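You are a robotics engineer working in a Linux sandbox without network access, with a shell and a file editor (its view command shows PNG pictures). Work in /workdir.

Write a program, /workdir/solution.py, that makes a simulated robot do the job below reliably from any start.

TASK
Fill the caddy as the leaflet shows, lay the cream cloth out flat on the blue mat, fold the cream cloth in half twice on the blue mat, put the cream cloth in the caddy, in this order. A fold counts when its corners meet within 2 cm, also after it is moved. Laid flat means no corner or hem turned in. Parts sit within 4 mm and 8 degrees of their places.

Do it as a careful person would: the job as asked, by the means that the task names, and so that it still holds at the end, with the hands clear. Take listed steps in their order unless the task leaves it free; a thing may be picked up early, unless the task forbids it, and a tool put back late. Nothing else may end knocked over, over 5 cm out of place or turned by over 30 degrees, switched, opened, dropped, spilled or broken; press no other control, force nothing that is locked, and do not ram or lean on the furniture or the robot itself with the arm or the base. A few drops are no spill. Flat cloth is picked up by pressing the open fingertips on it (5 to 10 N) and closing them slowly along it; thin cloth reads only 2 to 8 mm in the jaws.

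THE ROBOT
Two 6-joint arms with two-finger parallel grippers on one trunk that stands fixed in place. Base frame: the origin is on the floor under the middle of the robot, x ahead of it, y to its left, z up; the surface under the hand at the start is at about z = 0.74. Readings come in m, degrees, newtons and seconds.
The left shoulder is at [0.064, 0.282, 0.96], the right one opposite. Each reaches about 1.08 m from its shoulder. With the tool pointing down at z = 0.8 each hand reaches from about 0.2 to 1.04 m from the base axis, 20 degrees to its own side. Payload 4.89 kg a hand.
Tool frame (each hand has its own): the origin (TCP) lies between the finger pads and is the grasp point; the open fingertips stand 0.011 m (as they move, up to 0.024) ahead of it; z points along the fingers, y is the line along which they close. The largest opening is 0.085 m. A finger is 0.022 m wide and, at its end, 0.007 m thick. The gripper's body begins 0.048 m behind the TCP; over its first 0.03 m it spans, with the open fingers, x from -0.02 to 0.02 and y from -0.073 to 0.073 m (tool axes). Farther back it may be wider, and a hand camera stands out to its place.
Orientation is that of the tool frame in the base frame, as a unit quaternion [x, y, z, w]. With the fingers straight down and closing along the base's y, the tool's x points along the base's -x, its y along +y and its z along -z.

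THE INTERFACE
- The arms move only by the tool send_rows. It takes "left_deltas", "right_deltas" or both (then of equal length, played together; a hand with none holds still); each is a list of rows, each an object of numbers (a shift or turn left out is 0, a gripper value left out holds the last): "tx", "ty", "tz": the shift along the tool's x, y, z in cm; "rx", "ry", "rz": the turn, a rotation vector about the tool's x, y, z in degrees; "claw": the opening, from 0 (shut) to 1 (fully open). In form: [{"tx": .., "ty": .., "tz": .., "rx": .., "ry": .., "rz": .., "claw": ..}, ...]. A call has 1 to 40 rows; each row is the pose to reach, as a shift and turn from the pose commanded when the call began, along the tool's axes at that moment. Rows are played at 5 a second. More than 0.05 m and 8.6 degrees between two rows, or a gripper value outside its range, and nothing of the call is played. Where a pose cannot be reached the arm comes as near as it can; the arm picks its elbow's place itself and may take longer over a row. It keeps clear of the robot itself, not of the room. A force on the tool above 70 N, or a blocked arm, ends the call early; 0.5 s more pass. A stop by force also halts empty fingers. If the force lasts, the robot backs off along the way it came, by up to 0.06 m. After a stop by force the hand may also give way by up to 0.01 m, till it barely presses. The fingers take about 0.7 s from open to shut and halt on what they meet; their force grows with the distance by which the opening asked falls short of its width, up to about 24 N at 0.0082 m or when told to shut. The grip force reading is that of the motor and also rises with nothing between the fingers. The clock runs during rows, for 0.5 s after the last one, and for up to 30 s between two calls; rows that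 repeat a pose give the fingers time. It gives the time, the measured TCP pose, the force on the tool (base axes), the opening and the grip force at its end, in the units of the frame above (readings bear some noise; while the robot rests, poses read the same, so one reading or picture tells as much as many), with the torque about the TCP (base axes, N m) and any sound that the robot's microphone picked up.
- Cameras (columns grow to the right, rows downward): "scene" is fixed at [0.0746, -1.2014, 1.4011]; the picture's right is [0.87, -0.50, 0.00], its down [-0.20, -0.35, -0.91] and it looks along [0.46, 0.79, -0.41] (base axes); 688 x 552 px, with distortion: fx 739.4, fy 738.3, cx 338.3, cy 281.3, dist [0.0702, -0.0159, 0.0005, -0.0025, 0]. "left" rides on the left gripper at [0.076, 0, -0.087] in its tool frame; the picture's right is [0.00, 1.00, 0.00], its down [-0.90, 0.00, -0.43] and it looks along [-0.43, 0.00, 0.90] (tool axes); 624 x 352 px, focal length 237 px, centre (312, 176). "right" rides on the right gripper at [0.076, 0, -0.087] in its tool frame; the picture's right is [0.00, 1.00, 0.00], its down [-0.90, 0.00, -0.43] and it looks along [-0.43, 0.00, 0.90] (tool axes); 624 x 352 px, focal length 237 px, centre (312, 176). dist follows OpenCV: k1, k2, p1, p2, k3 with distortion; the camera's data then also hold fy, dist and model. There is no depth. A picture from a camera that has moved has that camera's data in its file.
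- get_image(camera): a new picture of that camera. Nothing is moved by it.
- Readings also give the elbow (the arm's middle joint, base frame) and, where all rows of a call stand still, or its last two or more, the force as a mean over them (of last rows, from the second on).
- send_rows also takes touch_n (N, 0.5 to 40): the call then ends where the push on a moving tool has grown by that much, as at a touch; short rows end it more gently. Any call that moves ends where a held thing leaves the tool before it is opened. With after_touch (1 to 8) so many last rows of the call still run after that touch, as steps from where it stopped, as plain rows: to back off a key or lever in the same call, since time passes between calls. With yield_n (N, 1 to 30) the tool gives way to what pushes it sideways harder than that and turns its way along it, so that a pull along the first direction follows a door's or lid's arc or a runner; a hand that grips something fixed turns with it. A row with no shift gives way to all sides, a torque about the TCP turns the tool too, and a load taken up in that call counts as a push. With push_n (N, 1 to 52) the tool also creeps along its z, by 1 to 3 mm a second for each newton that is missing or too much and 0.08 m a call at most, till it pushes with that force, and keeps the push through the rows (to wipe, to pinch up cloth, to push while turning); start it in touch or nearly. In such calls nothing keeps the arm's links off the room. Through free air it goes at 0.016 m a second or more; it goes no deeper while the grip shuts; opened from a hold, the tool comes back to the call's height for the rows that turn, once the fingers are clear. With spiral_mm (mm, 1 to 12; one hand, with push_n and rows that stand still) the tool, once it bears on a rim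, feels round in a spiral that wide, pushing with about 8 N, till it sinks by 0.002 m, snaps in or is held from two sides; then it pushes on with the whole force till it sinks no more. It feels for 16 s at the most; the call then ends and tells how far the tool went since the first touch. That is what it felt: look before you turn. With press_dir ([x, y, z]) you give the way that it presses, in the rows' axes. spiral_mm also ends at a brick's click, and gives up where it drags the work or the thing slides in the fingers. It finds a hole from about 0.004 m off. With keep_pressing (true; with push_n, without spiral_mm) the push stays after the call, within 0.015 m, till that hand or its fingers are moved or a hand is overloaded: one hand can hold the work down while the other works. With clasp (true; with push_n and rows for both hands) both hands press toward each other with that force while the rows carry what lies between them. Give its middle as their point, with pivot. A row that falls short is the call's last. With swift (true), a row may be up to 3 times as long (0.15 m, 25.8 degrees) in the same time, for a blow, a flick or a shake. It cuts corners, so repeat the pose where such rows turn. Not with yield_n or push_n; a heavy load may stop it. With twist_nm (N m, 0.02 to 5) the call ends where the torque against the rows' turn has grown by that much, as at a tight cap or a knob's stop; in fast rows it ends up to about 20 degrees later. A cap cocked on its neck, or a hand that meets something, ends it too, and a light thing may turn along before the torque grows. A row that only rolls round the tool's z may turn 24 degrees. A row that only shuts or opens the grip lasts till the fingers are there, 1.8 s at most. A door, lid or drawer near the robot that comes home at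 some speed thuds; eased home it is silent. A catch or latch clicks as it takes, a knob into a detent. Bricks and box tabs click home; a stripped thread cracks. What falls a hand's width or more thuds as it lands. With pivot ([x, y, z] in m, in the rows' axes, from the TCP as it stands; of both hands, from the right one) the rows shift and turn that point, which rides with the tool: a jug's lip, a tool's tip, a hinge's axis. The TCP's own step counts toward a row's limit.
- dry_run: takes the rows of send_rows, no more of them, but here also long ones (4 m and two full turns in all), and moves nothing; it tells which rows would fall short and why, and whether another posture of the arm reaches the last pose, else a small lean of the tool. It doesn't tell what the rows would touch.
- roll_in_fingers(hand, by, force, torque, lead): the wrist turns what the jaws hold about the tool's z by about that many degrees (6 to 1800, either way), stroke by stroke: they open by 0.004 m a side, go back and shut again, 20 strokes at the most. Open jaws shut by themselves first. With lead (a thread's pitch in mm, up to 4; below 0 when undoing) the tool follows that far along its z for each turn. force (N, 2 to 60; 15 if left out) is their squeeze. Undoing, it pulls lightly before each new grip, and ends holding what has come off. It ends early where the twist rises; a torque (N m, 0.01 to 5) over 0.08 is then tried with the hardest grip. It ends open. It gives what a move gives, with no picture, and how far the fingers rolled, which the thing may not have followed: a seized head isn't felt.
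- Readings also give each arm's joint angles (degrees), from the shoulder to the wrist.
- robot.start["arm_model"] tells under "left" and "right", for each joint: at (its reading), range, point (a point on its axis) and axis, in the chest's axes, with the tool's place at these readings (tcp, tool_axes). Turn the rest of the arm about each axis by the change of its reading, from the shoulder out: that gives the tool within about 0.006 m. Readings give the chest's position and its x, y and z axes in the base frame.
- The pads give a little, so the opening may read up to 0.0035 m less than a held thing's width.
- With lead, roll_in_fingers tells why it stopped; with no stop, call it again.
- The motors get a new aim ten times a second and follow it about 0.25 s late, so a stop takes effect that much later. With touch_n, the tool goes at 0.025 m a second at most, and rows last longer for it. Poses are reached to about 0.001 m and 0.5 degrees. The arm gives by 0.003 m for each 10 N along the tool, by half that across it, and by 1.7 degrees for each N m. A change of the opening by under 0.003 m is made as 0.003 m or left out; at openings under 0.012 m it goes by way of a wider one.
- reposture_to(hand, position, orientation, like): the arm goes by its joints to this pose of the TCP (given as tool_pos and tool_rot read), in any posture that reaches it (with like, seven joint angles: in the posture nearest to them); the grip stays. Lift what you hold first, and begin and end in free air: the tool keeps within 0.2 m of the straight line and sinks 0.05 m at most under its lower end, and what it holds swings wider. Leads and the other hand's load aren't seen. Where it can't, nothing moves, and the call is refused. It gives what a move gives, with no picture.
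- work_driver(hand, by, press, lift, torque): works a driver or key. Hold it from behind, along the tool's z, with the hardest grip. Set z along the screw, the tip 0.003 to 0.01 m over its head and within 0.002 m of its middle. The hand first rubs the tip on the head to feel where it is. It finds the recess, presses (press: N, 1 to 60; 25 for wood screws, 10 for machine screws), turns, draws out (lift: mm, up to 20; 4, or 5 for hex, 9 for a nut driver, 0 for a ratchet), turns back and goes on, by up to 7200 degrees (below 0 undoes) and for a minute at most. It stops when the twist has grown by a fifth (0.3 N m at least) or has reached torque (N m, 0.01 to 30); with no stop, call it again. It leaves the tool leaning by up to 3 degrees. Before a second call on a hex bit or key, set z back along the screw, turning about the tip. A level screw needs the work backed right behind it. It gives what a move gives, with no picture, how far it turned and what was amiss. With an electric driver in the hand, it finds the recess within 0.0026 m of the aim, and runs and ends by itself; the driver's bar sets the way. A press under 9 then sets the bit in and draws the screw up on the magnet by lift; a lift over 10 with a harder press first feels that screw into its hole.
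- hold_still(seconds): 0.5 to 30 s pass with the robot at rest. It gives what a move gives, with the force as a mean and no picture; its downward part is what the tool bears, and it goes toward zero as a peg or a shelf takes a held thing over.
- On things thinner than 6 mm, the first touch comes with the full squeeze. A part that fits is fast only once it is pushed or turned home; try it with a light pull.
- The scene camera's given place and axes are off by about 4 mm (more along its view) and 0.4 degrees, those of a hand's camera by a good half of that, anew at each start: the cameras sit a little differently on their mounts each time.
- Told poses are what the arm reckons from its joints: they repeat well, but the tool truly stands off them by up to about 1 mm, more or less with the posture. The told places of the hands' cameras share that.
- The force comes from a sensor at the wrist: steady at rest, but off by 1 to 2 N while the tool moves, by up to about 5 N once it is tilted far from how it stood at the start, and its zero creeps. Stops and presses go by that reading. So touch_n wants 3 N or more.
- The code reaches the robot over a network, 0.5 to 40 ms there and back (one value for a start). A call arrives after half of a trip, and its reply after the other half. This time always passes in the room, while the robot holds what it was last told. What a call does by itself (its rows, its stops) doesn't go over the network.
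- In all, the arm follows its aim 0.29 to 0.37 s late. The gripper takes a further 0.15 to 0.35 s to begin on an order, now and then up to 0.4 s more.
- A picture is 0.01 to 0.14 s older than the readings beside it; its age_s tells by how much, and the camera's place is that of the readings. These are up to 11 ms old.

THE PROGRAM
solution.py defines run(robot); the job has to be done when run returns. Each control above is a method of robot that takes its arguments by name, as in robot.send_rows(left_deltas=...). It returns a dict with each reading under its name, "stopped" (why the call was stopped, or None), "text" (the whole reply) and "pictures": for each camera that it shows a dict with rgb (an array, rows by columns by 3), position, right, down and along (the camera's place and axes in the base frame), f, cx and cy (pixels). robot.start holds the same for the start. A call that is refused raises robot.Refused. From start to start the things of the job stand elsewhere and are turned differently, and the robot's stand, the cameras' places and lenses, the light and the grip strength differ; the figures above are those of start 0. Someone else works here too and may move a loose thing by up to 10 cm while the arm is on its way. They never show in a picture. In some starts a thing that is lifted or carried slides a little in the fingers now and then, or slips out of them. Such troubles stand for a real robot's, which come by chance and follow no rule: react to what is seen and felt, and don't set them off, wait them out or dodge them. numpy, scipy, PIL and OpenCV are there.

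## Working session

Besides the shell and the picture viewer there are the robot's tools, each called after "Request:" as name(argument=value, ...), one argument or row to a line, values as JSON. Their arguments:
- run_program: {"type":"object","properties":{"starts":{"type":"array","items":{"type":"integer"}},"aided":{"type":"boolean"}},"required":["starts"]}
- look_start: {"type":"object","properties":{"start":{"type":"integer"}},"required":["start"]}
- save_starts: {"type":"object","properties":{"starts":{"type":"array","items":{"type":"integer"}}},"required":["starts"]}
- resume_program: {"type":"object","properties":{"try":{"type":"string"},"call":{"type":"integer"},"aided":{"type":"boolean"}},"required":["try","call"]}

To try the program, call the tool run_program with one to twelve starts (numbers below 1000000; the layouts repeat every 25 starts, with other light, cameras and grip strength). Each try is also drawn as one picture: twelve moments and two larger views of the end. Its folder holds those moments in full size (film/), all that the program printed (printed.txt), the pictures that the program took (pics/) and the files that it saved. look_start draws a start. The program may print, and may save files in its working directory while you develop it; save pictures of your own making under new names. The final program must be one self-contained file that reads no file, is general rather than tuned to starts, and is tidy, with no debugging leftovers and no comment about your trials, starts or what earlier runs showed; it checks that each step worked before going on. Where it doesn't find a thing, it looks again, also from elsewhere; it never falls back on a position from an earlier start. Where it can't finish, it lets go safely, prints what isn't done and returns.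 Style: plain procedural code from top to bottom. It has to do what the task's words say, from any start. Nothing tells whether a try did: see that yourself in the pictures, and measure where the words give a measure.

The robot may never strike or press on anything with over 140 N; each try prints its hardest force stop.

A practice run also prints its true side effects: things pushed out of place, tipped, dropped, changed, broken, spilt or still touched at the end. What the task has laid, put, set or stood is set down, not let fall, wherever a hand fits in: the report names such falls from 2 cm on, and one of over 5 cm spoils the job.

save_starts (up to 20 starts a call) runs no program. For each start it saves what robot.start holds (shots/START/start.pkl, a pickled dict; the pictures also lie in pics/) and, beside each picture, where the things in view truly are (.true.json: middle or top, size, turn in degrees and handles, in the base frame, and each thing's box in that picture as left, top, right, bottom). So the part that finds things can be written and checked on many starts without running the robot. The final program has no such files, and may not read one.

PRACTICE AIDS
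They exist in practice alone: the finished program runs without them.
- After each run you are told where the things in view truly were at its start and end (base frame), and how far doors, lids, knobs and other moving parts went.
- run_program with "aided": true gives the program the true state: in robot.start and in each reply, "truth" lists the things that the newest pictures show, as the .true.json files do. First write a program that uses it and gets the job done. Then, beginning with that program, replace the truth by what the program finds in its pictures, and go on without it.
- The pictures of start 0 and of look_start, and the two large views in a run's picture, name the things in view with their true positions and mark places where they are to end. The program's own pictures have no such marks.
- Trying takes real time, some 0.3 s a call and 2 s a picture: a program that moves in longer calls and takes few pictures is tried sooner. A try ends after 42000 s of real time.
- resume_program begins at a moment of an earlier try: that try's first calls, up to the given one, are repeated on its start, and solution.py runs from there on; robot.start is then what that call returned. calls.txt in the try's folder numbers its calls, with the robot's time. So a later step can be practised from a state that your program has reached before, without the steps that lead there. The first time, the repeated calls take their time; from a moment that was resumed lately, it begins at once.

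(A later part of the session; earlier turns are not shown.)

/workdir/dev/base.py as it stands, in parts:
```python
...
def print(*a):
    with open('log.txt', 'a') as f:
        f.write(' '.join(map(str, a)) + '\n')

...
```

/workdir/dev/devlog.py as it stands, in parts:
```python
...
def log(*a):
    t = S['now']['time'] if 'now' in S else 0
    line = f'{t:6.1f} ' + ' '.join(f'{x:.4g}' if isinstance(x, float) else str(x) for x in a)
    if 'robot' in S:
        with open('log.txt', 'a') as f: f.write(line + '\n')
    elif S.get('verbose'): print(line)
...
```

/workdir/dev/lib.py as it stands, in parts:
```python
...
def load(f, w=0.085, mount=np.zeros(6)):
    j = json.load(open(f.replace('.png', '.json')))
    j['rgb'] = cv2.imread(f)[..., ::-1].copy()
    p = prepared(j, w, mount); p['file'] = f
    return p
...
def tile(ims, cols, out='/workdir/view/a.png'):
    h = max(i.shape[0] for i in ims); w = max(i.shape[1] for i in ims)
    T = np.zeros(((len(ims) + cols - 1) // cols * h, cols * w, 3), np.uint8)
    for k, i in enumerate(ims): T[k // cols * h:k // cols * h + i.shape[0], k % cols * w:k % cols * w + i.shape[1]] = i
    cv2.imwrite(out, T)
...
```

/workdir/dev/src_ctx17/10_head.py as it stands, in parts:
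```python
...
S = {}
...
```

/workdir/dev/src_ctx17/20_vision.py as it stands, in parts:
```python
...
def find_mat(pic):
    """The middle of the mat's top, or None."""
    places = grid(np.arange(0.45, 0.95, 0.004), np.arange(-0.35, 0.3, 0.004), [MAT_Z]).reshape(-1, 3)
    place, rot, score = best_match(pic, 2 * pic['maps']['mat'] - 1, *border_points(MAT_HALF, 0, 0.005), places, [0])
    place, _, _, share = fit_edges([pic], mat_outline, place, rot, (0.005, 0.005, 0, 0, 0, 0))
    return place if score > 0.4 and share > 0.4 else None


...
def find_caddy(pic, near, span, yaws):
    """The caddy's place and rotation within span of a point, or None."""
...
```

Request:
run_program(
  starts=[500,502,503,506,508,510,512,515,517,518,520,523],
)

```text
start 500: the program ran to its end; ended at 457 s after 226 calls; force stops 0; side effects: none; picture: runs/111_start500/film.png
truly, at the start (base frame, m): blue starch bottle middle [0.763, 0.145, 0.803], turned -95.0 degrees; yellow stain stick middle [0.696, 0.334, 0.787], turned -57.0 degrees; round clothes brush middle [0.938, 0.296, 0.793], turned -40.0 degrees; green lint roll middle [0.872, 0.211, 0.79], turned 38.0 degrees; orange stopper middle [0.758, 0.224, 0.752], turned -1.0 degrees; cream cloth middle [0.574, 0.237, 0.74], its own corners [[0.449, 0.427, 0.741], [0.446, 0.09, 0.697], [0.691, 0.053, 0.745], [0.725, 0.392, 0.741]], 99% lying open; blue mat top [0.675, -0.105, 0.744], turned -90.0 degrees; caddy top [0.623, -0.475, 0.744], turned -90.0 degrees; caddy middle [0.66, -0.475, 0.772], turned -90.0 degrees; leaflet middle [1.03, -0.142, 0.873], turned -91.0 degrees
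truly, at the end (base frame, m): blue starch bottle middle [0.768, -0.381, 0.808], turned -50.0 degrees; yellow stain stick middle [0.768, -0.44, 0.791], turned -10.0 degrees; round clothes brush middle [0.768, -0.502, 0.798], turned 6.0 degrees; green lint roll middle [0.771, -0.566, 0.795], turned 85.0 degrees; orange stopper middle [0.771, -0.566, 0.843], turned 44.0 degrees; cream cloth middle [0.623, -0.472, 0.749], its own corners [[0.609, -0.578, 0.746], [0.617, -0.575, 0.747], [0.609, -0.573, 0.746], [0.605, -0.569, 0.746]], 26% lying open; blue mat top [0.675, -0.105, 0.744], turned -90.0 degrees; caddy top [0.623, -0.475, 0.744], turned -90.0 degrees; caddy middle [0.66, -0.475, 0.772], turned -90.0 degrees
Done.

start 502: the program ran to its end; ended at 516 s after 262 calls; force stops 0; side effects: none; picture: runs/111_start502/film.png
truly, at the start (base frame, m): blue starch bottle middle [0.777, 0.313, 0.803], turned -34.0 degrees; yellow stain stick middle [0.881, 0.375, 0.786], turned 103.0 degrees; round clothes brush middle [0.865, 0.235, 0.793], turned -140.0 degrees; green lint roll middle [1.036, 0.256, 0.79], turned 7.0 degrees; orange stopper middle [0.704, 0.453, 0.752], turned 163.0 degrees; cream cloth middle [0.638, 0.274, 0.752], its own corners [[0.55, 0.393, 0.743], [0.557, 0.166, 0.741], [0.689, 0.156, 0.741], [0.715, 0.388, 0.741]], 41% lying open; blue mat top [0.725, -0.055, 0.744], turned -90.0 degrees; caddy top [0.673, -0.425, 0.744], turned -90.0 degrees; caddy middle [0.71, -0.425, 0.772], turned -90.0 degrees
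truly, at the end (base frame, m): blue starch bottle middle [0.818, -0.331, 0.808], turned 10.0 degrees; yellow stain stick middle [0.819, -0.391, 0.791], turned 148.0 degrees; round clothes brush middle [0.818, -0.452, 0.798], turned -95.0 degrees; green lint roll middle [0.821, -0.516, 0.795], turned 54.0 degrees; orange stopper middle [0.821, -0.516, 0.843], turned -152.0 degrees; cream cloth middle [0.736, 0.356, 0.745], its own corners [[0.605, 0.529, 0.743], [0.602, 0.192, 0.741], [0.876, 0.211, 0.741], [0.805, 0.505, 0.74]], 86% lying open; blue mat top [0.725, -0.055, 0.744], turned -90.0 degrees; caddy top [0.673, -0.425, 0.744], turned -90.0 degrees; leaflet middle [1.06, -0.077, 0.873], turned -89.0 degrees
Trying again: stopped in row 4 (right hand): the held thing left the tool; the commanded pose is now the measured one
Trying again: the right hand fell short of its goal
Trying again: the right hand fell short of its goal
Trying again: the right hand fell short of its goal
Trying again: the right hand fell short of its goal
Trying again: the right hand fell short of its goal
Trying again: the right hand fell short of its goal
Trying again: the right hand fell short of its goal
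Trying again: the right hand fell short of its goal
Trying again: the right hand fell short of its goal
Trying again: the right hand fell short of its goal
Trying again: the right hand fell short of its goal
Trying again: the right hand fell short of its goal
Trying again: the right hand fell short of its goal
Stopped: the cloth could not be folded and put away
Not done: lay the cloth flat; fold it once; fold it again; put it in the caddy

start 503: the program ran to its end; ended at 698 s after 352 calls; force stops 0; side effects: none; picture: runs/111_start503/film.png
truly, at the start (base frame, m): blue starch bottle middle [0.954, 0.144, 0.803], turned -94.0 degrees; yellow stain stick middle [0.859, 0.247, 0.786], turned 133.0 degrees; round clothes brush middle [0.648, 0.442, 0.793], turned -176.0 degrees; green lint roll middle [0.838, 0.319, 0.79], turned -29.0 degrees; orange stopper middle [0.938, 0.276, 0.752], turned 30.0 degrees; cream cloth middle [0.638, 0.274, 0.752], its own corners [[0.55, 0.393, 0.743], [0.557, 0.166, 0.741], [0.689, 0.156, 0.741], [0.715, 0.388, 0.741]], 41% lying open; blue mat top [0.725, -0.055, 0.744], turned -90.0 degrees; caddy top [0.673, -0.425, 0.744], turned -90.0 degrees
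truly, at the end (base frame, m): blue starch bottle middle [0.818, -0.332, 0.808], turned -48.0 degrees; yellow stain stick middle [0.818, -0.391, 0.791], turned -179.0 degrees; round clothes brush middle [0.818, -0.452, 0.798], turned -131.0 degrees; green lint roll middle [0.821, -0.516, 0.795], turned 18.0 degrees; orange stopper middle [0.821, -0.516, 0.843], turned 77.0 degrees; cream cloth middle [0.678, -0.421, 0.75], its own corners [[0.655, -0.525, 0.748], [0.663, -0.519, 0.75], [0.659, -0.523, 0.747], [0.654, -0.519, 0.749]], 27% lying open; blue mat top [0.725, -0.055, 0.744], turned -90.0 degrees; caddy top [0.673, -0.425, 0.744], turned -90.0 degrees; caddy middle [0.71, -0.425, 0.772], turned -90.0 degrees
Trying again: stopped in row 6 (right hand): the held thing left the tool; the commanded pose is now the measured one
Trying again: stopped in row 5 (right hand): the held thing left the tool; the commanded pose is now the measured one
Trying again: the right hand fell short of its goal
Trying again: the right hand fell short of its goal
Done.

start 506: the program ran to its end; ended at 14 s after 9 calls; force stops 0; side effects: none; picture: runs/111_start506/film.png
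truly, at the start (base frame, m): blue starch bottle middle [1.03, 0.228, 0.803], turned 91.0 degrees; yellow stain stick middle [0.815, 0.379, 0.786], turned 153.0 degrees; round clothes brush middle [0.958, 0.242, 0.793], turned 84.0 degrees; green lint roll middle [0.954, 0.357, 0.79], turned 74.0 degrees; orange stopper middle [0.817, 0.234, 0.752], turned -113.0 degrees; cream cloth middle [0.666, 0.322, 0.739], its own corners [[0.543, 0.481, 0.688], [0.544, 0.143, 0.73], [0.819, 0.182, 0.742], [0.781, 0.501, 0.741]], 93% lying open; blue mat top [0.775, -0.055, 0.744], turned -90.0 degrees; caddy top [0.723, -0.425, 0.744], turned -90.0 degrees
truly, at the end (base frame, m): blue starch bottle middle [1.03, 0.228, 0.803], turned 91.0 degrees; yellow stain stick middle [0.815, 0.379, 0.786], turned 153.0 degrees; round clothes brush middle [0.958, 0.242, 0.793], turned 84.0 degrees; green lint roll middle [0.954, 0.357, 0.79], turned 74.0 degrees; orange stopper middle [0.817, 0.234, 0.752], turned -113.0 degrees; cream cloth middle [0.666, 0.322, 0.739], its own corners [[0.543, 0.481, 0.688], [0.544, 0.143, 0.73], [0.819, 0.182, 0.742], [0.781, 0.501, 0.741]], 93% lying open; blue mat top [0.775, -0.055, 0.744], turned -90.0 degrees; caddy top [0.723, -0.425, 0.744], turned -90.0 degrees; caddy middle [0.76, -0.425, 0.772], turned -90.0 degrees
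Stopped: the caddy was not found
Not done: put the starch bottle in the caddy; put the stain stick in the caddy; put the clothes brush in the caddy; put the lint roll in the caddy; put the stopper in the caddy; lay the cloth flat; fold it once; fold it again; put it in the caddy

start 508: the program ran to its end; ended at 480 s after 238 calls; force stops 0; side effects: none; picture: runs/111_start508/film.png
truly, at the start (base frame, m): blue starch bottle middle [0.69, 0.08, 0.803], turned 168.0 degrees; yellow stain stick middle [0.706, 0.294, 0.786], turned 30.0 degrees; round clothes brush middle [0.642, 0.35, 0.794], turned -88.0 degrees; green lint roll middle [0.854, 0.265, 0.79], turned 151.0 degrees; orange stopper middle [0.759, 0.211, 0.752], turned -45.0 degrees; cream cloth middle [0.52, 0.176, 0.739], its own corners [[0.393, 0.337, 0.694], [0.394, -0.002, 0.732], [0.672, 0.019, 0.745], [0.637, 0.354, 0.74]], 98% lying open; blue mat top [0.625, -0.155, 0.744], turned -90.0 degrees; caddy top [0.573, -0.525, 0.744], turned -90.0 degrees; leaflet middle [0.953, -0.189, 0.873], turned -94.0 degrees; caddy middle [0.61, -0.525, 0.772], turned -90.0 degrees
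truly, at the end (base frame, m): blue starch bottle middle [0.718, -0.432, 0.808], turned -148.0 degrees; yellow stain stick middle [0.718, -0.491, 0.791], turned 75.0 degrees; round clothes brush middle [0.718, -0.552, 0.798], turned -44.0 degrees; green lint roll middle [0.721, -0.616, 0.795], turned -161.0 degrees; orange stopper middle [0.721, -0.617, 0.843], turned -1.0 degrees; cream cloth middle [0.579, -0.526, 0.749], its own corners [[0.555, -0.632, 0.746], [0.561, -0.626, 0.747], [0.55, -0.623, 0.746], [0.551, -0.62, 0.747]], 26% lying open; blue mat top [0.625, -0.155, 0.744], turned -90.0 degrees; caddy top [0.573, -0.525, 0.744], turned -90.0 degrees; caddy middle [0.61, -0.525, 0.772], turned -90.0 degrees
Done.

start 510: the program ran to its end; ended at 501 s after 242 calls; force stops 0; side effects: none; picture: runs/111_start510/film.png
truly, at the start (base frame, m): blue starch bottle middle [0.935, 0.313, 0.803], turned -83.0 degrees; yellow stain stick middle [0.968, 0.056, 0.786], turned -118.0 degrees; round clothes brush middle [0.963, 0.159, 0.793], turned -173.0 degrees; green lint roll middle [0.853, 0.287, 0.79], turned 57.0 degrees; orange stopper middle [0.831, 0.208, 0.752], turned -70.0 degrees; cream cloth middle [0.591, 0.257, 0.741], its own corners [[0.437, 0.417, 0.719], [0.464, 0.078, 0.741], [0.745, 0.101, 0.746], [0.709, 0.44, 0.741]], 100% lying open; blue mat top [0.675, -0.105, 0.744], turned -90.0 degrees; caddy top [0.623, -0.475, 0.744], turned -90.0 degrees; caddy middle [0.66, -0.475, 0.772], turned -90.0 degrees; leaflet middle [1.0, -0.237, 0.873], turned -109.0 degrees
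truly, at the end (base frame, m): blue starch bottle middle [0.768, -0.382, 0.808], turned -42.0 degrees; yellow stain stick middle [0.769, -0.44, 0.791], turned -73.0 degrees; round clothes brush middle [0.767, -0.502, 0.798], turned -130.0 degrees; green lint roll middle [0.771, -0.566, 0.795], turned 100.0 degrees; orange stopper middle [0.77, -0.565, 0.843], turned -26.0 degrees; cream cloth middle [0.625, -0.471, 0.748], its own corners [[0.607, -0.579, 0.747], [0.615, -0.574, 0.749], [0.615, -0.568, 0.746], [0.611, -0.572, 0.747]], 27% lying open; blue mat top [0.675, -0.105, 0.744], turned -90.0 degrees; caddy top [0.623, -0.475, 0.744], turned -90.0 degrees; caddy middle [0.66, -0.475, 0.772], turned -90.0 degrees; leaflet middle [1.0, -0.237, 0.873], turned -109.0 degrees
Done.

start 512: the program ran to its end; ended at 570 s after 304 calls; force stops 0; side effects: none; picture: runs/111_start512/film.png
truly, at the start (base frame, m): blue starch bottle middle [0.741, 0.278, 0.803], turned -4.0 degrees; yellow stain stick middle [0.724, 0.197, 0.786], turned -21.0 degrees; round clothes brush middle [0.916, 0.401, 0.793], turned -78.0 degrees; green lint roll middle [0.827, 0.376, 0.79], turned -71.0 degrees; cream cloth middle [0.569, 0.336, 0.741], its own corners [[0.445, 0.515, 0.716], [0.442, 0.177, 0.707], [0.702, 0.164, 0.741], [0.695, 0.502, 0.741]], 94% lying open; blue mat top [0.675, -0.055, 0.744], turned -90.0 degrees; caddy top [0.623, -0.425, 0.744], turned -90.0 degrees; caddy middle [0.66, -0.425, 0.772], turned -90.0 degrees
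truly, at the end (base frame, m): blue starch bottle middle [0.768, -0.331, 0.808], turned 41.0 degrees; yellow stain stick middle [0.768, -0.391, 0.791], turned 24.0 degrees; round clothes brush middle [0.768, -0.452, 0.798], turned -33.0 degrees; green lint roll middle [0.771, -0.516, 0.795], turned -24.0 degrees; orange stopper middle [0.771, -0.517, 0.843], turned 26.0 degrees; cream cloth middle [0.627, -0.423, 0.749], its own corners [[0.607, -0.527, 0.748], [0.614, -0.522, 0.749], [0.606, -0.524, 0.746], [0.603, -0.519, 0.749]], 26% lying open; blue mat top [0.675, -0.055, 0.744], turned -90.0 degrees; caddy top [0.623, -0.425, 0.744], turned -90.0 degrees; caddy middle [0.66, -0.425, 0.772], turned -90.0 degrees; leaflet middle [1.009, -0.211, 0.873], turned -101.0 degrees
Trying again: the stopper was not found
Trying again: the stopper was not found
Done.

start 515: the program ran to its end; ended at 469 s after 229 calls; force stops 0; side effects: none; picture: runs/111_start515/film.png
truly, at the start (base frame, m): blue starch bottle middle [0.714, 0.342, 0.803], turned -151.0 degrees; yellow stain stick middle [0.89, 0.136, 0.786], turned -57.0 degrees; round clothes brush middle [0.693, 0.441, 0.793], turned 14.0 degrees; green lint roll middle [0.846, 0.286, 0.79], turned -158.0 degrees; orange stopper middle [0.78, 0.184, 0.752], turned -115.0 degrees; cream cloth middle [0.564, 0.229, 0.739], its own corners [[0.443, 0.411, 0.71], [0.448, 0.07, 0.696], [0.693, 0.054, 0.745], [0.702, 0.389, 0.741]], 94% lying open; blue mat top [0.675, -0.105, 0.744], turned -90.0 degrees; caddy top [0.623, -0.475, 0.744], turned -90.0 degrees; caddy middle [0.66, -0.475, 0.772], turned -90.0 degrees; leaflet middle [1.017, -0.215, 0.873], turned -97.0 degrees
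truly, at the end (base frame, m): blue starch bottle middle [0.767, -0.381, 0.808], turned -106.0 degrees; yellow stain stick middle [0.768, -0.44, 0.791], turned -11.0 degrees; round clothes brush middle [0.769, -0.502, 0.798], turned 58.0 degrees; green lint roll middle [0.771, -0.566, 0.795], turned -119.0 degrees; orange stopper middle [0.771, -0.566, 0.843], turned -67.0 degrees; cream cloth middle [0.629, -0.474, 0.749], its own corners [[0.611, -0.58, 0.746], [0.617, -0.575, 0.748], [0.61, -0.575, 0.746], [0.606, -0.57, 0.746]], 26% lying open; blue mat top [0.675, -0.105, 0.744], turned -90.0 degrees; caddy top [0.623, -0.475, 0.744], turned -90.0 degrees; caddy middle [0.66, -0.475, 0.772], turned -90.0 degrees
Done.

start 517: the program ran to its end; ended at 472 s after 233 calls; force stops 0; side effects: none; picture: runs/111_start517/film.png
truly, at the start (base frame, m): blue starch bottle middle [0.802, 0.309, 0.803], turned -172.0 degrees; yellow stain stick middle [0.894, 0.201, 0.786], turned -50.0 degrees; round clothes brush middle [0.726, 0.41, 0.793], turned 76.0 degrees; green lint roll middle [0.984, 0.277, 0.79], turned -79.0 degrees; orange stopper middle [0.809, 0.492, 0.752], turned 43.0 degrees; cream cloth middle [0.567, 0.41, 0.739], its own corners [[0.444, 0.597, 0.721], [0.445, 0.26, 0.693], [0.688, 0.229, 0.745], [0.715, 0.568, 0.741]], 96% lying open; blue mat top [0.675, 0.045, 0.744], turned -90.0 degrees; caddy top [0.623, -0.325, 0.744], turned -90.0 degrees; caddy middle [0.66, -0.325, 0.772], turned -90.0 degrees; leaflet middle [1.039, -0.092, 0.873], turned -89.0 degrees
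truly, at the end (base frame, m): blue starch bottle middle [0.768, -0.232, 0.808], turned -127.0 degrees; yellow stain stick middle [0.768, -0.29, 0.791], turned -5.0 degrees; round clothes brush middle [0.768, -0.352, 0.798], turned 122.0 degrees; green lint roll middle [0.771, -0.416, 0.795], turned -34.0 degrees; orange stopper middle [0.771, -0.416, 0.843], turned 88.0 degrees; cream cloth middle [0.629, -0.321, 0.749], its own corners [[0.605, -0.426, 0.747], [0.611, -0.422, 0.749], [0.611, -0.424, 0.746], [0.609, -0.418, 0.747]], 26% lying open; blue mat top [0.675, 0.045, 0.744], turned -90.0 degrees; caddy top [0.623, -0.325, 0.744], turned -90.0 degrees; caddy middle [0.66, -0.325, 0.772], turned -90.0 degrees
Done.

start 518: the program ran to its end; ended at 476 s after 232 calls; force stops 0; side effects: none; picture: runs/111_start518/film.png
truly, at the start (base frame, m): blue starch bottle middle [0.941, 0.138, 0.803], turned 56.0 degrees; yellow stain stick middle [0.891, 0.354, 0.786], turned -137.0 degrees; round clothes brush middle [0.9, 0.267, 0.793], turned 124.0 degrees; green lint roll middle [0.96, 0.354, 0.79], turned 3.0 degrees; orange stopper middle [0.848, 0.174, 0.752], turned -172.0 degrees; cream cloth middle [0.667, 0.247, 0.739], its own corners [[0.544, 0.43, 0.715], [0.547, 0.09, 0.698], [0.795, 0.07, 0.745], [0.809, 0.411, 0.741]], 96% lying open; blue mat top [0.775, -0.105, 0.744], turned -90.0 degrees; caddy top [0.723, -0.475, 0.744], turned -90.0 degrees; caddy middle [0.76, -0.475, 0.772], turned -90.0 degrees
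truly, at the end (base frame, m): blue starch bottle middle [0.868, -0.381, 0.808], turned 101.0 degrees; yellow stain stick middle [0.867, -0.44, 0.791], turned -93.0 degrees; round clothes brush middle [0.869, -0.501, 0.798], turned 169.0 degrees; green lint roll middle [0.871, -0.566, 0.795], turned 54.0 degrees; orange stopper middle [0.871, -0.566, 0.843], turned -128.0 degrees; cream cloth middle [0.729, -0.469, 0.749], its own corners [[0.708, -0.576, 0.746], [0.714, -0.572, 0.748], [0.715, -0.567, 0.746], [0.704, -0.566, 0.747]], 26% lying open; blue mat top [0.775, -0.105, 0.744], turned -90.0 degrees; caddy top [0.723, -0.475, 0.744], turned -90.0 degrees; caddy middle [0.76, -0.475, 0.772], turned -90.0 degrees
Done.

start 520: the program ran to its end; ended at 481 s after 236 calls; force stops 0; side effects: none; picture: runs/111_start520/film.png
truly, at the start (base frame, m): blue starch bottle middle [0.93, 0.282, 0.803], turned 66.0 degrees; yellow stain stick middle [0.836, 0.348, 0.786], turned -12.0 degrees; round clothes brush middle [1.017, 0.3, 0.793], turned 179.0 degrees; green lint roll middle [0.86, 0.459, 0.79], turned 57.0 degrees; orange stopper middle [0.775, 0.334, 0.752], turned 77.0 degrees; cream cloth middle [0.623, 0.387, 0.74], its own corners [[0.492, 0.566, 0.716], [0.491, 0.226, 0.713], [0.757, 0.215, 0.745], [0.76, 0.555, 0.741]], 100% lying open; blue mat top [0.725, 0.045, 0.744], turned -90.0 degrees; caddy top [0.673, -0.325, 0.744], turned -90.0 degrees; caddy middle [0.71, -0.325, 0.772], turned -90.0 degrees
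truly, at the end (base frame, m): blue starch bottle middle [0.817, -0.231, 0.808], turned 111.0 degrees; yellow stain stick middle [0.818, -0.29, 0.791], turned 27.0 degrees; round clothes brush middle [0.818, -0.351, 0.798], turned -135.0 degrees; green lint roll middle [0.821, -0.415, 0.795], turned 102.0 degrees; orange stopper middle [0.821, -0.416, 0.843], turned 119.0 degrees; cream cloth middle [0.678, -0.32, 0.749], its own corners [[0.66, -0.427, 0.746], [0.67, -0.423, 0.747], [0.664, -0.419, 0.746], [0.655, -0.418, 0.747]], 27% lying open; blue mat top [0.725, 0.045, 0.744], turned -90.0 degrees; caddy top [0.673, -0.325, 0.744], turned -90.0 degrees; caddy middle [0.71, -0.325, 0.772], turned -90.0 degrees
Trying again: the stopper is not in the fingers
Done.

start 523: the program ran to its end; ended at 495 s after 241 calls; force stops 0; side effects: none; picture: runs/111_start523/film.png
truly, at the start (base frame, m): blue starch bottle middle [0.879, 0.109, 0.803], turned -104.0 degrees; yellow stain stick middle [0.759, 0.112, 0.786], turned -170.0 degrees; round clothes brush middle [0.841, 0.229, 0.793], turned -68.0 degrees; green lint roll middle [0.761, 0.268, 0.79], turned -176.0 degrees; orange stopper middle [0.775, 0.203, 0.752], turned -92.0 degrees; cream cloth middle [0.564, 0.19, 0.738], its own corners [[0.446, 0.36, 0.695], [0.443, 0.02, 0.711], [0.706, 0.024, 0.745], [0.69, 0.365, 0.741]], 95% lying open; blue mat top [0.675, -0.155, 0.744], turned -90.0 degrees; caddy top [0.623, -0.525, 0.744], turned -90.0 degrees; caddy middle [0.66, -0.525, 0.772], turned -90.0 degrees; leaflet middle [0.978, -0.303, 0.873], turned -100.0 degrees
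truly, at the end (base frame, m): blue starch bottle middle [0.768, -0.432, 0.808], turned -59.0 degrees; yellow stain stick middle [0.769, -0.491, 0.791], turned -126.0 degrees; round clothes brush middle [0.768, -0.552, 0.798], turned -23.0 degrees; green lint roll middle [0.771, -0.616, 0.795], turned -126.0 degrees; orange stopper middle [0.771, -0.617, 0.843], turned -48.0 degrees; cream cloth middle [0.626, -0.525, 0.749], its own corners [[0.598, -0.629, 0.747], [0.609, -0.625, 0.748], [0.606, -0.623, 0.746], [0.604, -0.62, 0.746]], 26% lying open; blue mat top [0.675, -0.155, 0.744], turned -90.0 degrees; caddy top [0.623, -0.525, 0.744], turned -90.0 degrees; caddy middle [0.66, -0.525, 0.772], turned -90.0 degrees; leaflet middle [0.978, -0.303, 0.873], turned -100.0 degrees
Trying again: the stopper is not in the fingers
Done.
```

```bash
cd /workdir; ls runs/111_start506 runs/111_start506/pics; cat runs/111_start506/calls.txt; tail -75 runs/111_start502/calls.txt | cut -c1-200; ls runs/111_start502/pics | tail -12; cat dev/lib.py | head -60
```

```text
runs/111_start506:
calls.txt
film
film.png
pics
printed.txt
solution.py

runs/111_start506/pics:
000_left.json
000_left.png
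000_right.json
000_right.png
000_scene.json
000_scene.png
003_right.json
003_right.png
006_right.json
006_right.png
008_right.json
008_right.png
011_right.json
011_right.png
1 2.6 s send_rows
2 4.9 s send_rows
3 4.9 s get_image
4 8.7 s send_rows
5 8.7 s get_image
6 11.1 s send_rows
7 11.1 s get_image
8 13.7 s send_rows
9 13.8 s get_image
188 367.0 s get_image
189 369.3 s send_rows
190 372.4 s send_rows
191 376.8 s send_rows
192 376.8 s get_image
193 380.9 s send_rows
194 380.9 s get_image
195 381.0 s get_image
196 383.3 s send_rows
197 386.2 s send_rows
198 390.8 s send_rows
199 390.8 s get_image
200 394.9 s send_rows
201 394.9 s get_image
202 395.0 s get_image
203 397.3 s send_rows
204 400.4 s send_rows
205 405.0 s send_rows
206 405.0 s get_image
207 409.1 s send_rows
208 409.1 s get_image
209 409.2 s get_image
210 411.5 s send_rows
211 414.4 s send_rows
212 419.0 s send_rows
213 419.1 s get_image
214 423.1 s send_rows
215 423.1 s get_image
216 423.2 s get_image
217 425.6 s send_rows
218 428.4 s send_rows
219 433.1 s send_rows
220 433.1 s get_image
221 437.1 s send_rows
222 437.1 s get_image
223 437.2 s get_image
224 439.6 s send_rows
225 442.6 s send_rows
226 447.3 s send_rows
227 447.3 s get_image
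228 451.4 s send_rows
229 451.4 s get_image
230 451.4 s get_image
231 453.8 s send_rows
232 456.9 s send_rows
233 461.5 s send_rows
234 461.5 s get_image
235 465.6 s send_rows
236 465.6 s get_image
237 465.7 s get_image
238 468.0 s send_rows
239 470.8 s send_rows
240 475.5 s send_rows
241 475.5 s get_image
242 479.5 s send_rows
243 479.5 s get_image
244 479.6 s get_image
245 482.0 s send_rows
246 484.8 s send_rows
247 489.5 s send_rows
248 489.5 s get_image
249 493.5 s send_rows
250 493.5 s get_image
251 493.6 s get_image
252 495.9 s send_rows
253 497.0 s send_rows
254 497.8 s send_rows
255 501.1 s send_rows
256 505.7 s send_rows
257 505.7 s get_image
258 509.8 s send_rows
259 509.8 s get_image
260 509.9 s get_image
261 512.5 s send_rows
262 515.5 s send_rows
289_left.json
289_left.png
291_left.json
291_left.png
292_right.json
292_right.png
299_left.json
299_left.png
301_left.json
301_left.png
302_right.json
302_right.png
import glob, json, sys, re, os
for _f in sorted(glob.glob('/workdir/src/[0-8]*.py')) + ['/workdir/dev/devlog.py']:
    exec(compile(open(_f).read(), _f, 'exec'))
np.set_printoptions(precision=4, suppress=True, linewidth=170)
def load(f, w=0.085, mount=np.zeros(6)):
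    j = json.load(open(f.replace('.png', '.json')))
    j['rgb'] = cv2.imread(f)[..., ::-1].copy()
    p = prepared(j, w, mount); p['file'] = f
    return p
def draw(p, outline, place, rot, im=None, k=2, col=(0, 255, 0)):
    if im is None:
        im = cv2.resize((p['rgb'][..., ::-1] * (0.6 + 0.4 * p['clear'][..., None])).astype(np.uint8), None, fx=k, fy=k, interpolation=cv2.INTER_CUBIC)
    if outline is not None:
        for u in project(p, place + outline(p, place, rot).mean(1) @ rot.as_matrix().T):
            u = np.round((u + 0.5) * k - 0.5).astype(int)
            if 0 <= u[0] < im.shape[1] and 0 <= u[1] < im.shape[0]: im[u[1], u[0]] = col
    return im
def tile(ims, cols, out='/workdir/view/a.png'):
    h = max(i.shape[0] for i in ims); w = max(i.shape[1] for i in ims)
    T = np.zeros(((len(ims) + cols - 1) // cols * h, cols * w, 3), np.uint8)
    for k, i in enumerate(ims): T[k // cols * h:k // cols * h + i.shape[0], k % cols * w:k % cols * w + i.shape[1]] = i
    cv2.imwrite(out, T)
import pickle
PN = {p.name: p for p in PARTS}
def undump(f):
    hand, raw, d = pickle.load(open(f, 'rb'))
    S.clear(); S.update(d); S['verbose'] = VERBOSE[0]
    if 'held' in S: S['held'] = (S['held'][0], PN[S['held'][1]], *S['held'][2:])
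    return hand, prepared(raw, width(hand), S['mount'][hand])
VERBOSE = [False]
```

View /workdir/runs/111_start506/film.png

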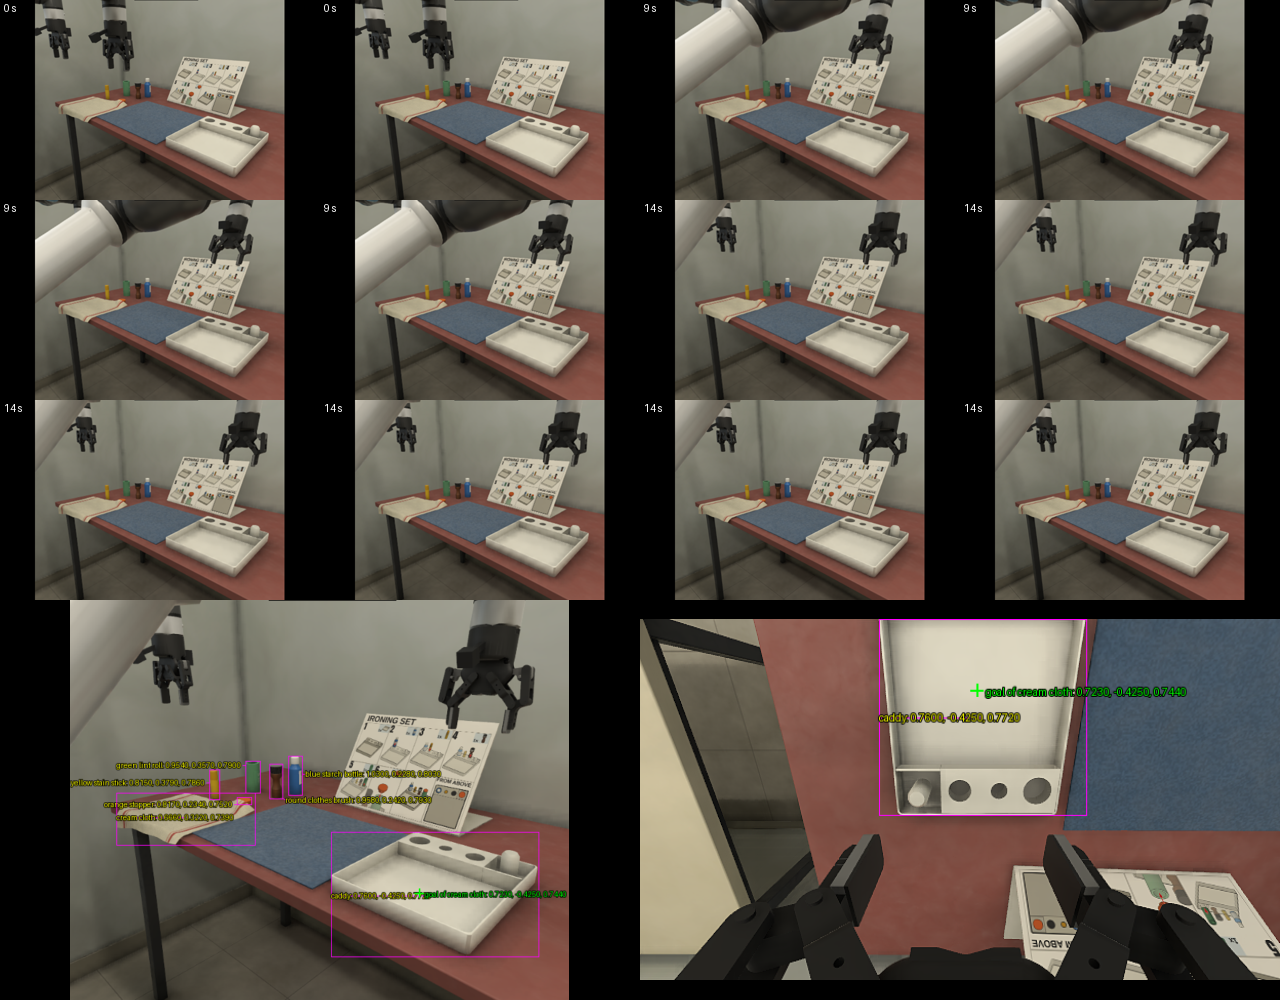

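View /workdir/runs/111_start502/film.png

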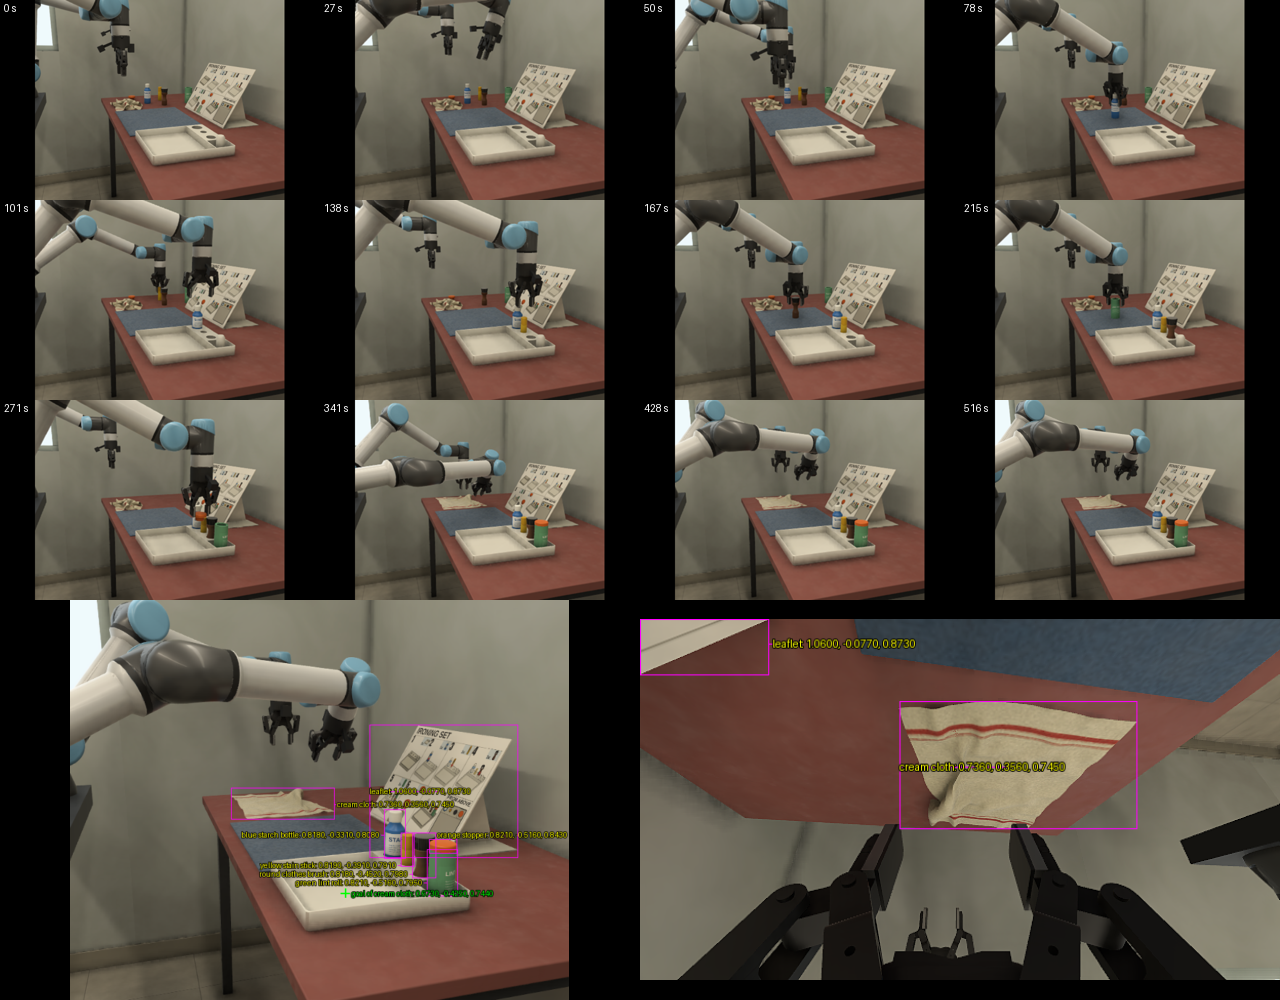

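```bash
cd /workdir && cat > dev/t80.py <<'EOF'
exec(open('/workdir/dev/lib.py').read())
S.update(filled=0)
ims=[]
for n in ('003','006','008','011'):
    p=load(f'runs/111_start506/pics/{n}_right.png')
    rgb=p['rgb']
    logs = np.log(cv2.GaussianBlur(rgb, (0, 0), 0.8) + 4)
    tint = np.dstack([logs[..., 0] - logs[..., 1], logs[..., 2] - logs[..., 1], logs.mean(-1)])
    print(n,'cast', (tint-p['tint'])[0,0], 'table px', np.median(p['tint'][(p['tint'][...,0]>0.3)],0))
    if n=='003':
        S['mat']=find_mat(p); print(S['mat'])
    else:
        print(find_caddy(p,S['mat'][:2]+(0,-0.35),0.17,np.arange(-30,31,3)))
    m=p['maps']
    ims+= [rgb[...,::-1].astype(np.uint8), np.uint8(255*np.dstack([m['mat'],m['brown'],m['table']]))]
tile(ims,2)
EOF
python3 dev/t80.py
```

```text
003 cast [ 0.0259 -0.0555  4.4617] table px [ 0.4269 -0.1026  0.1085]
[ 0.7766 -0.0502  0.744 ]
006 cast [ 0.0309 -0.0585  4.4859] table px [ 0.416  -0.0976  0.0353]
None
008 cast [ 0.0278 -0.0571  4.3975] table px [ 0.4247 -0.1012  0.0642]
None
011 cast [ 0.0357 -0.061   4.4443] table px [ 0.4306 -0.1017  0.015 ]
None
```

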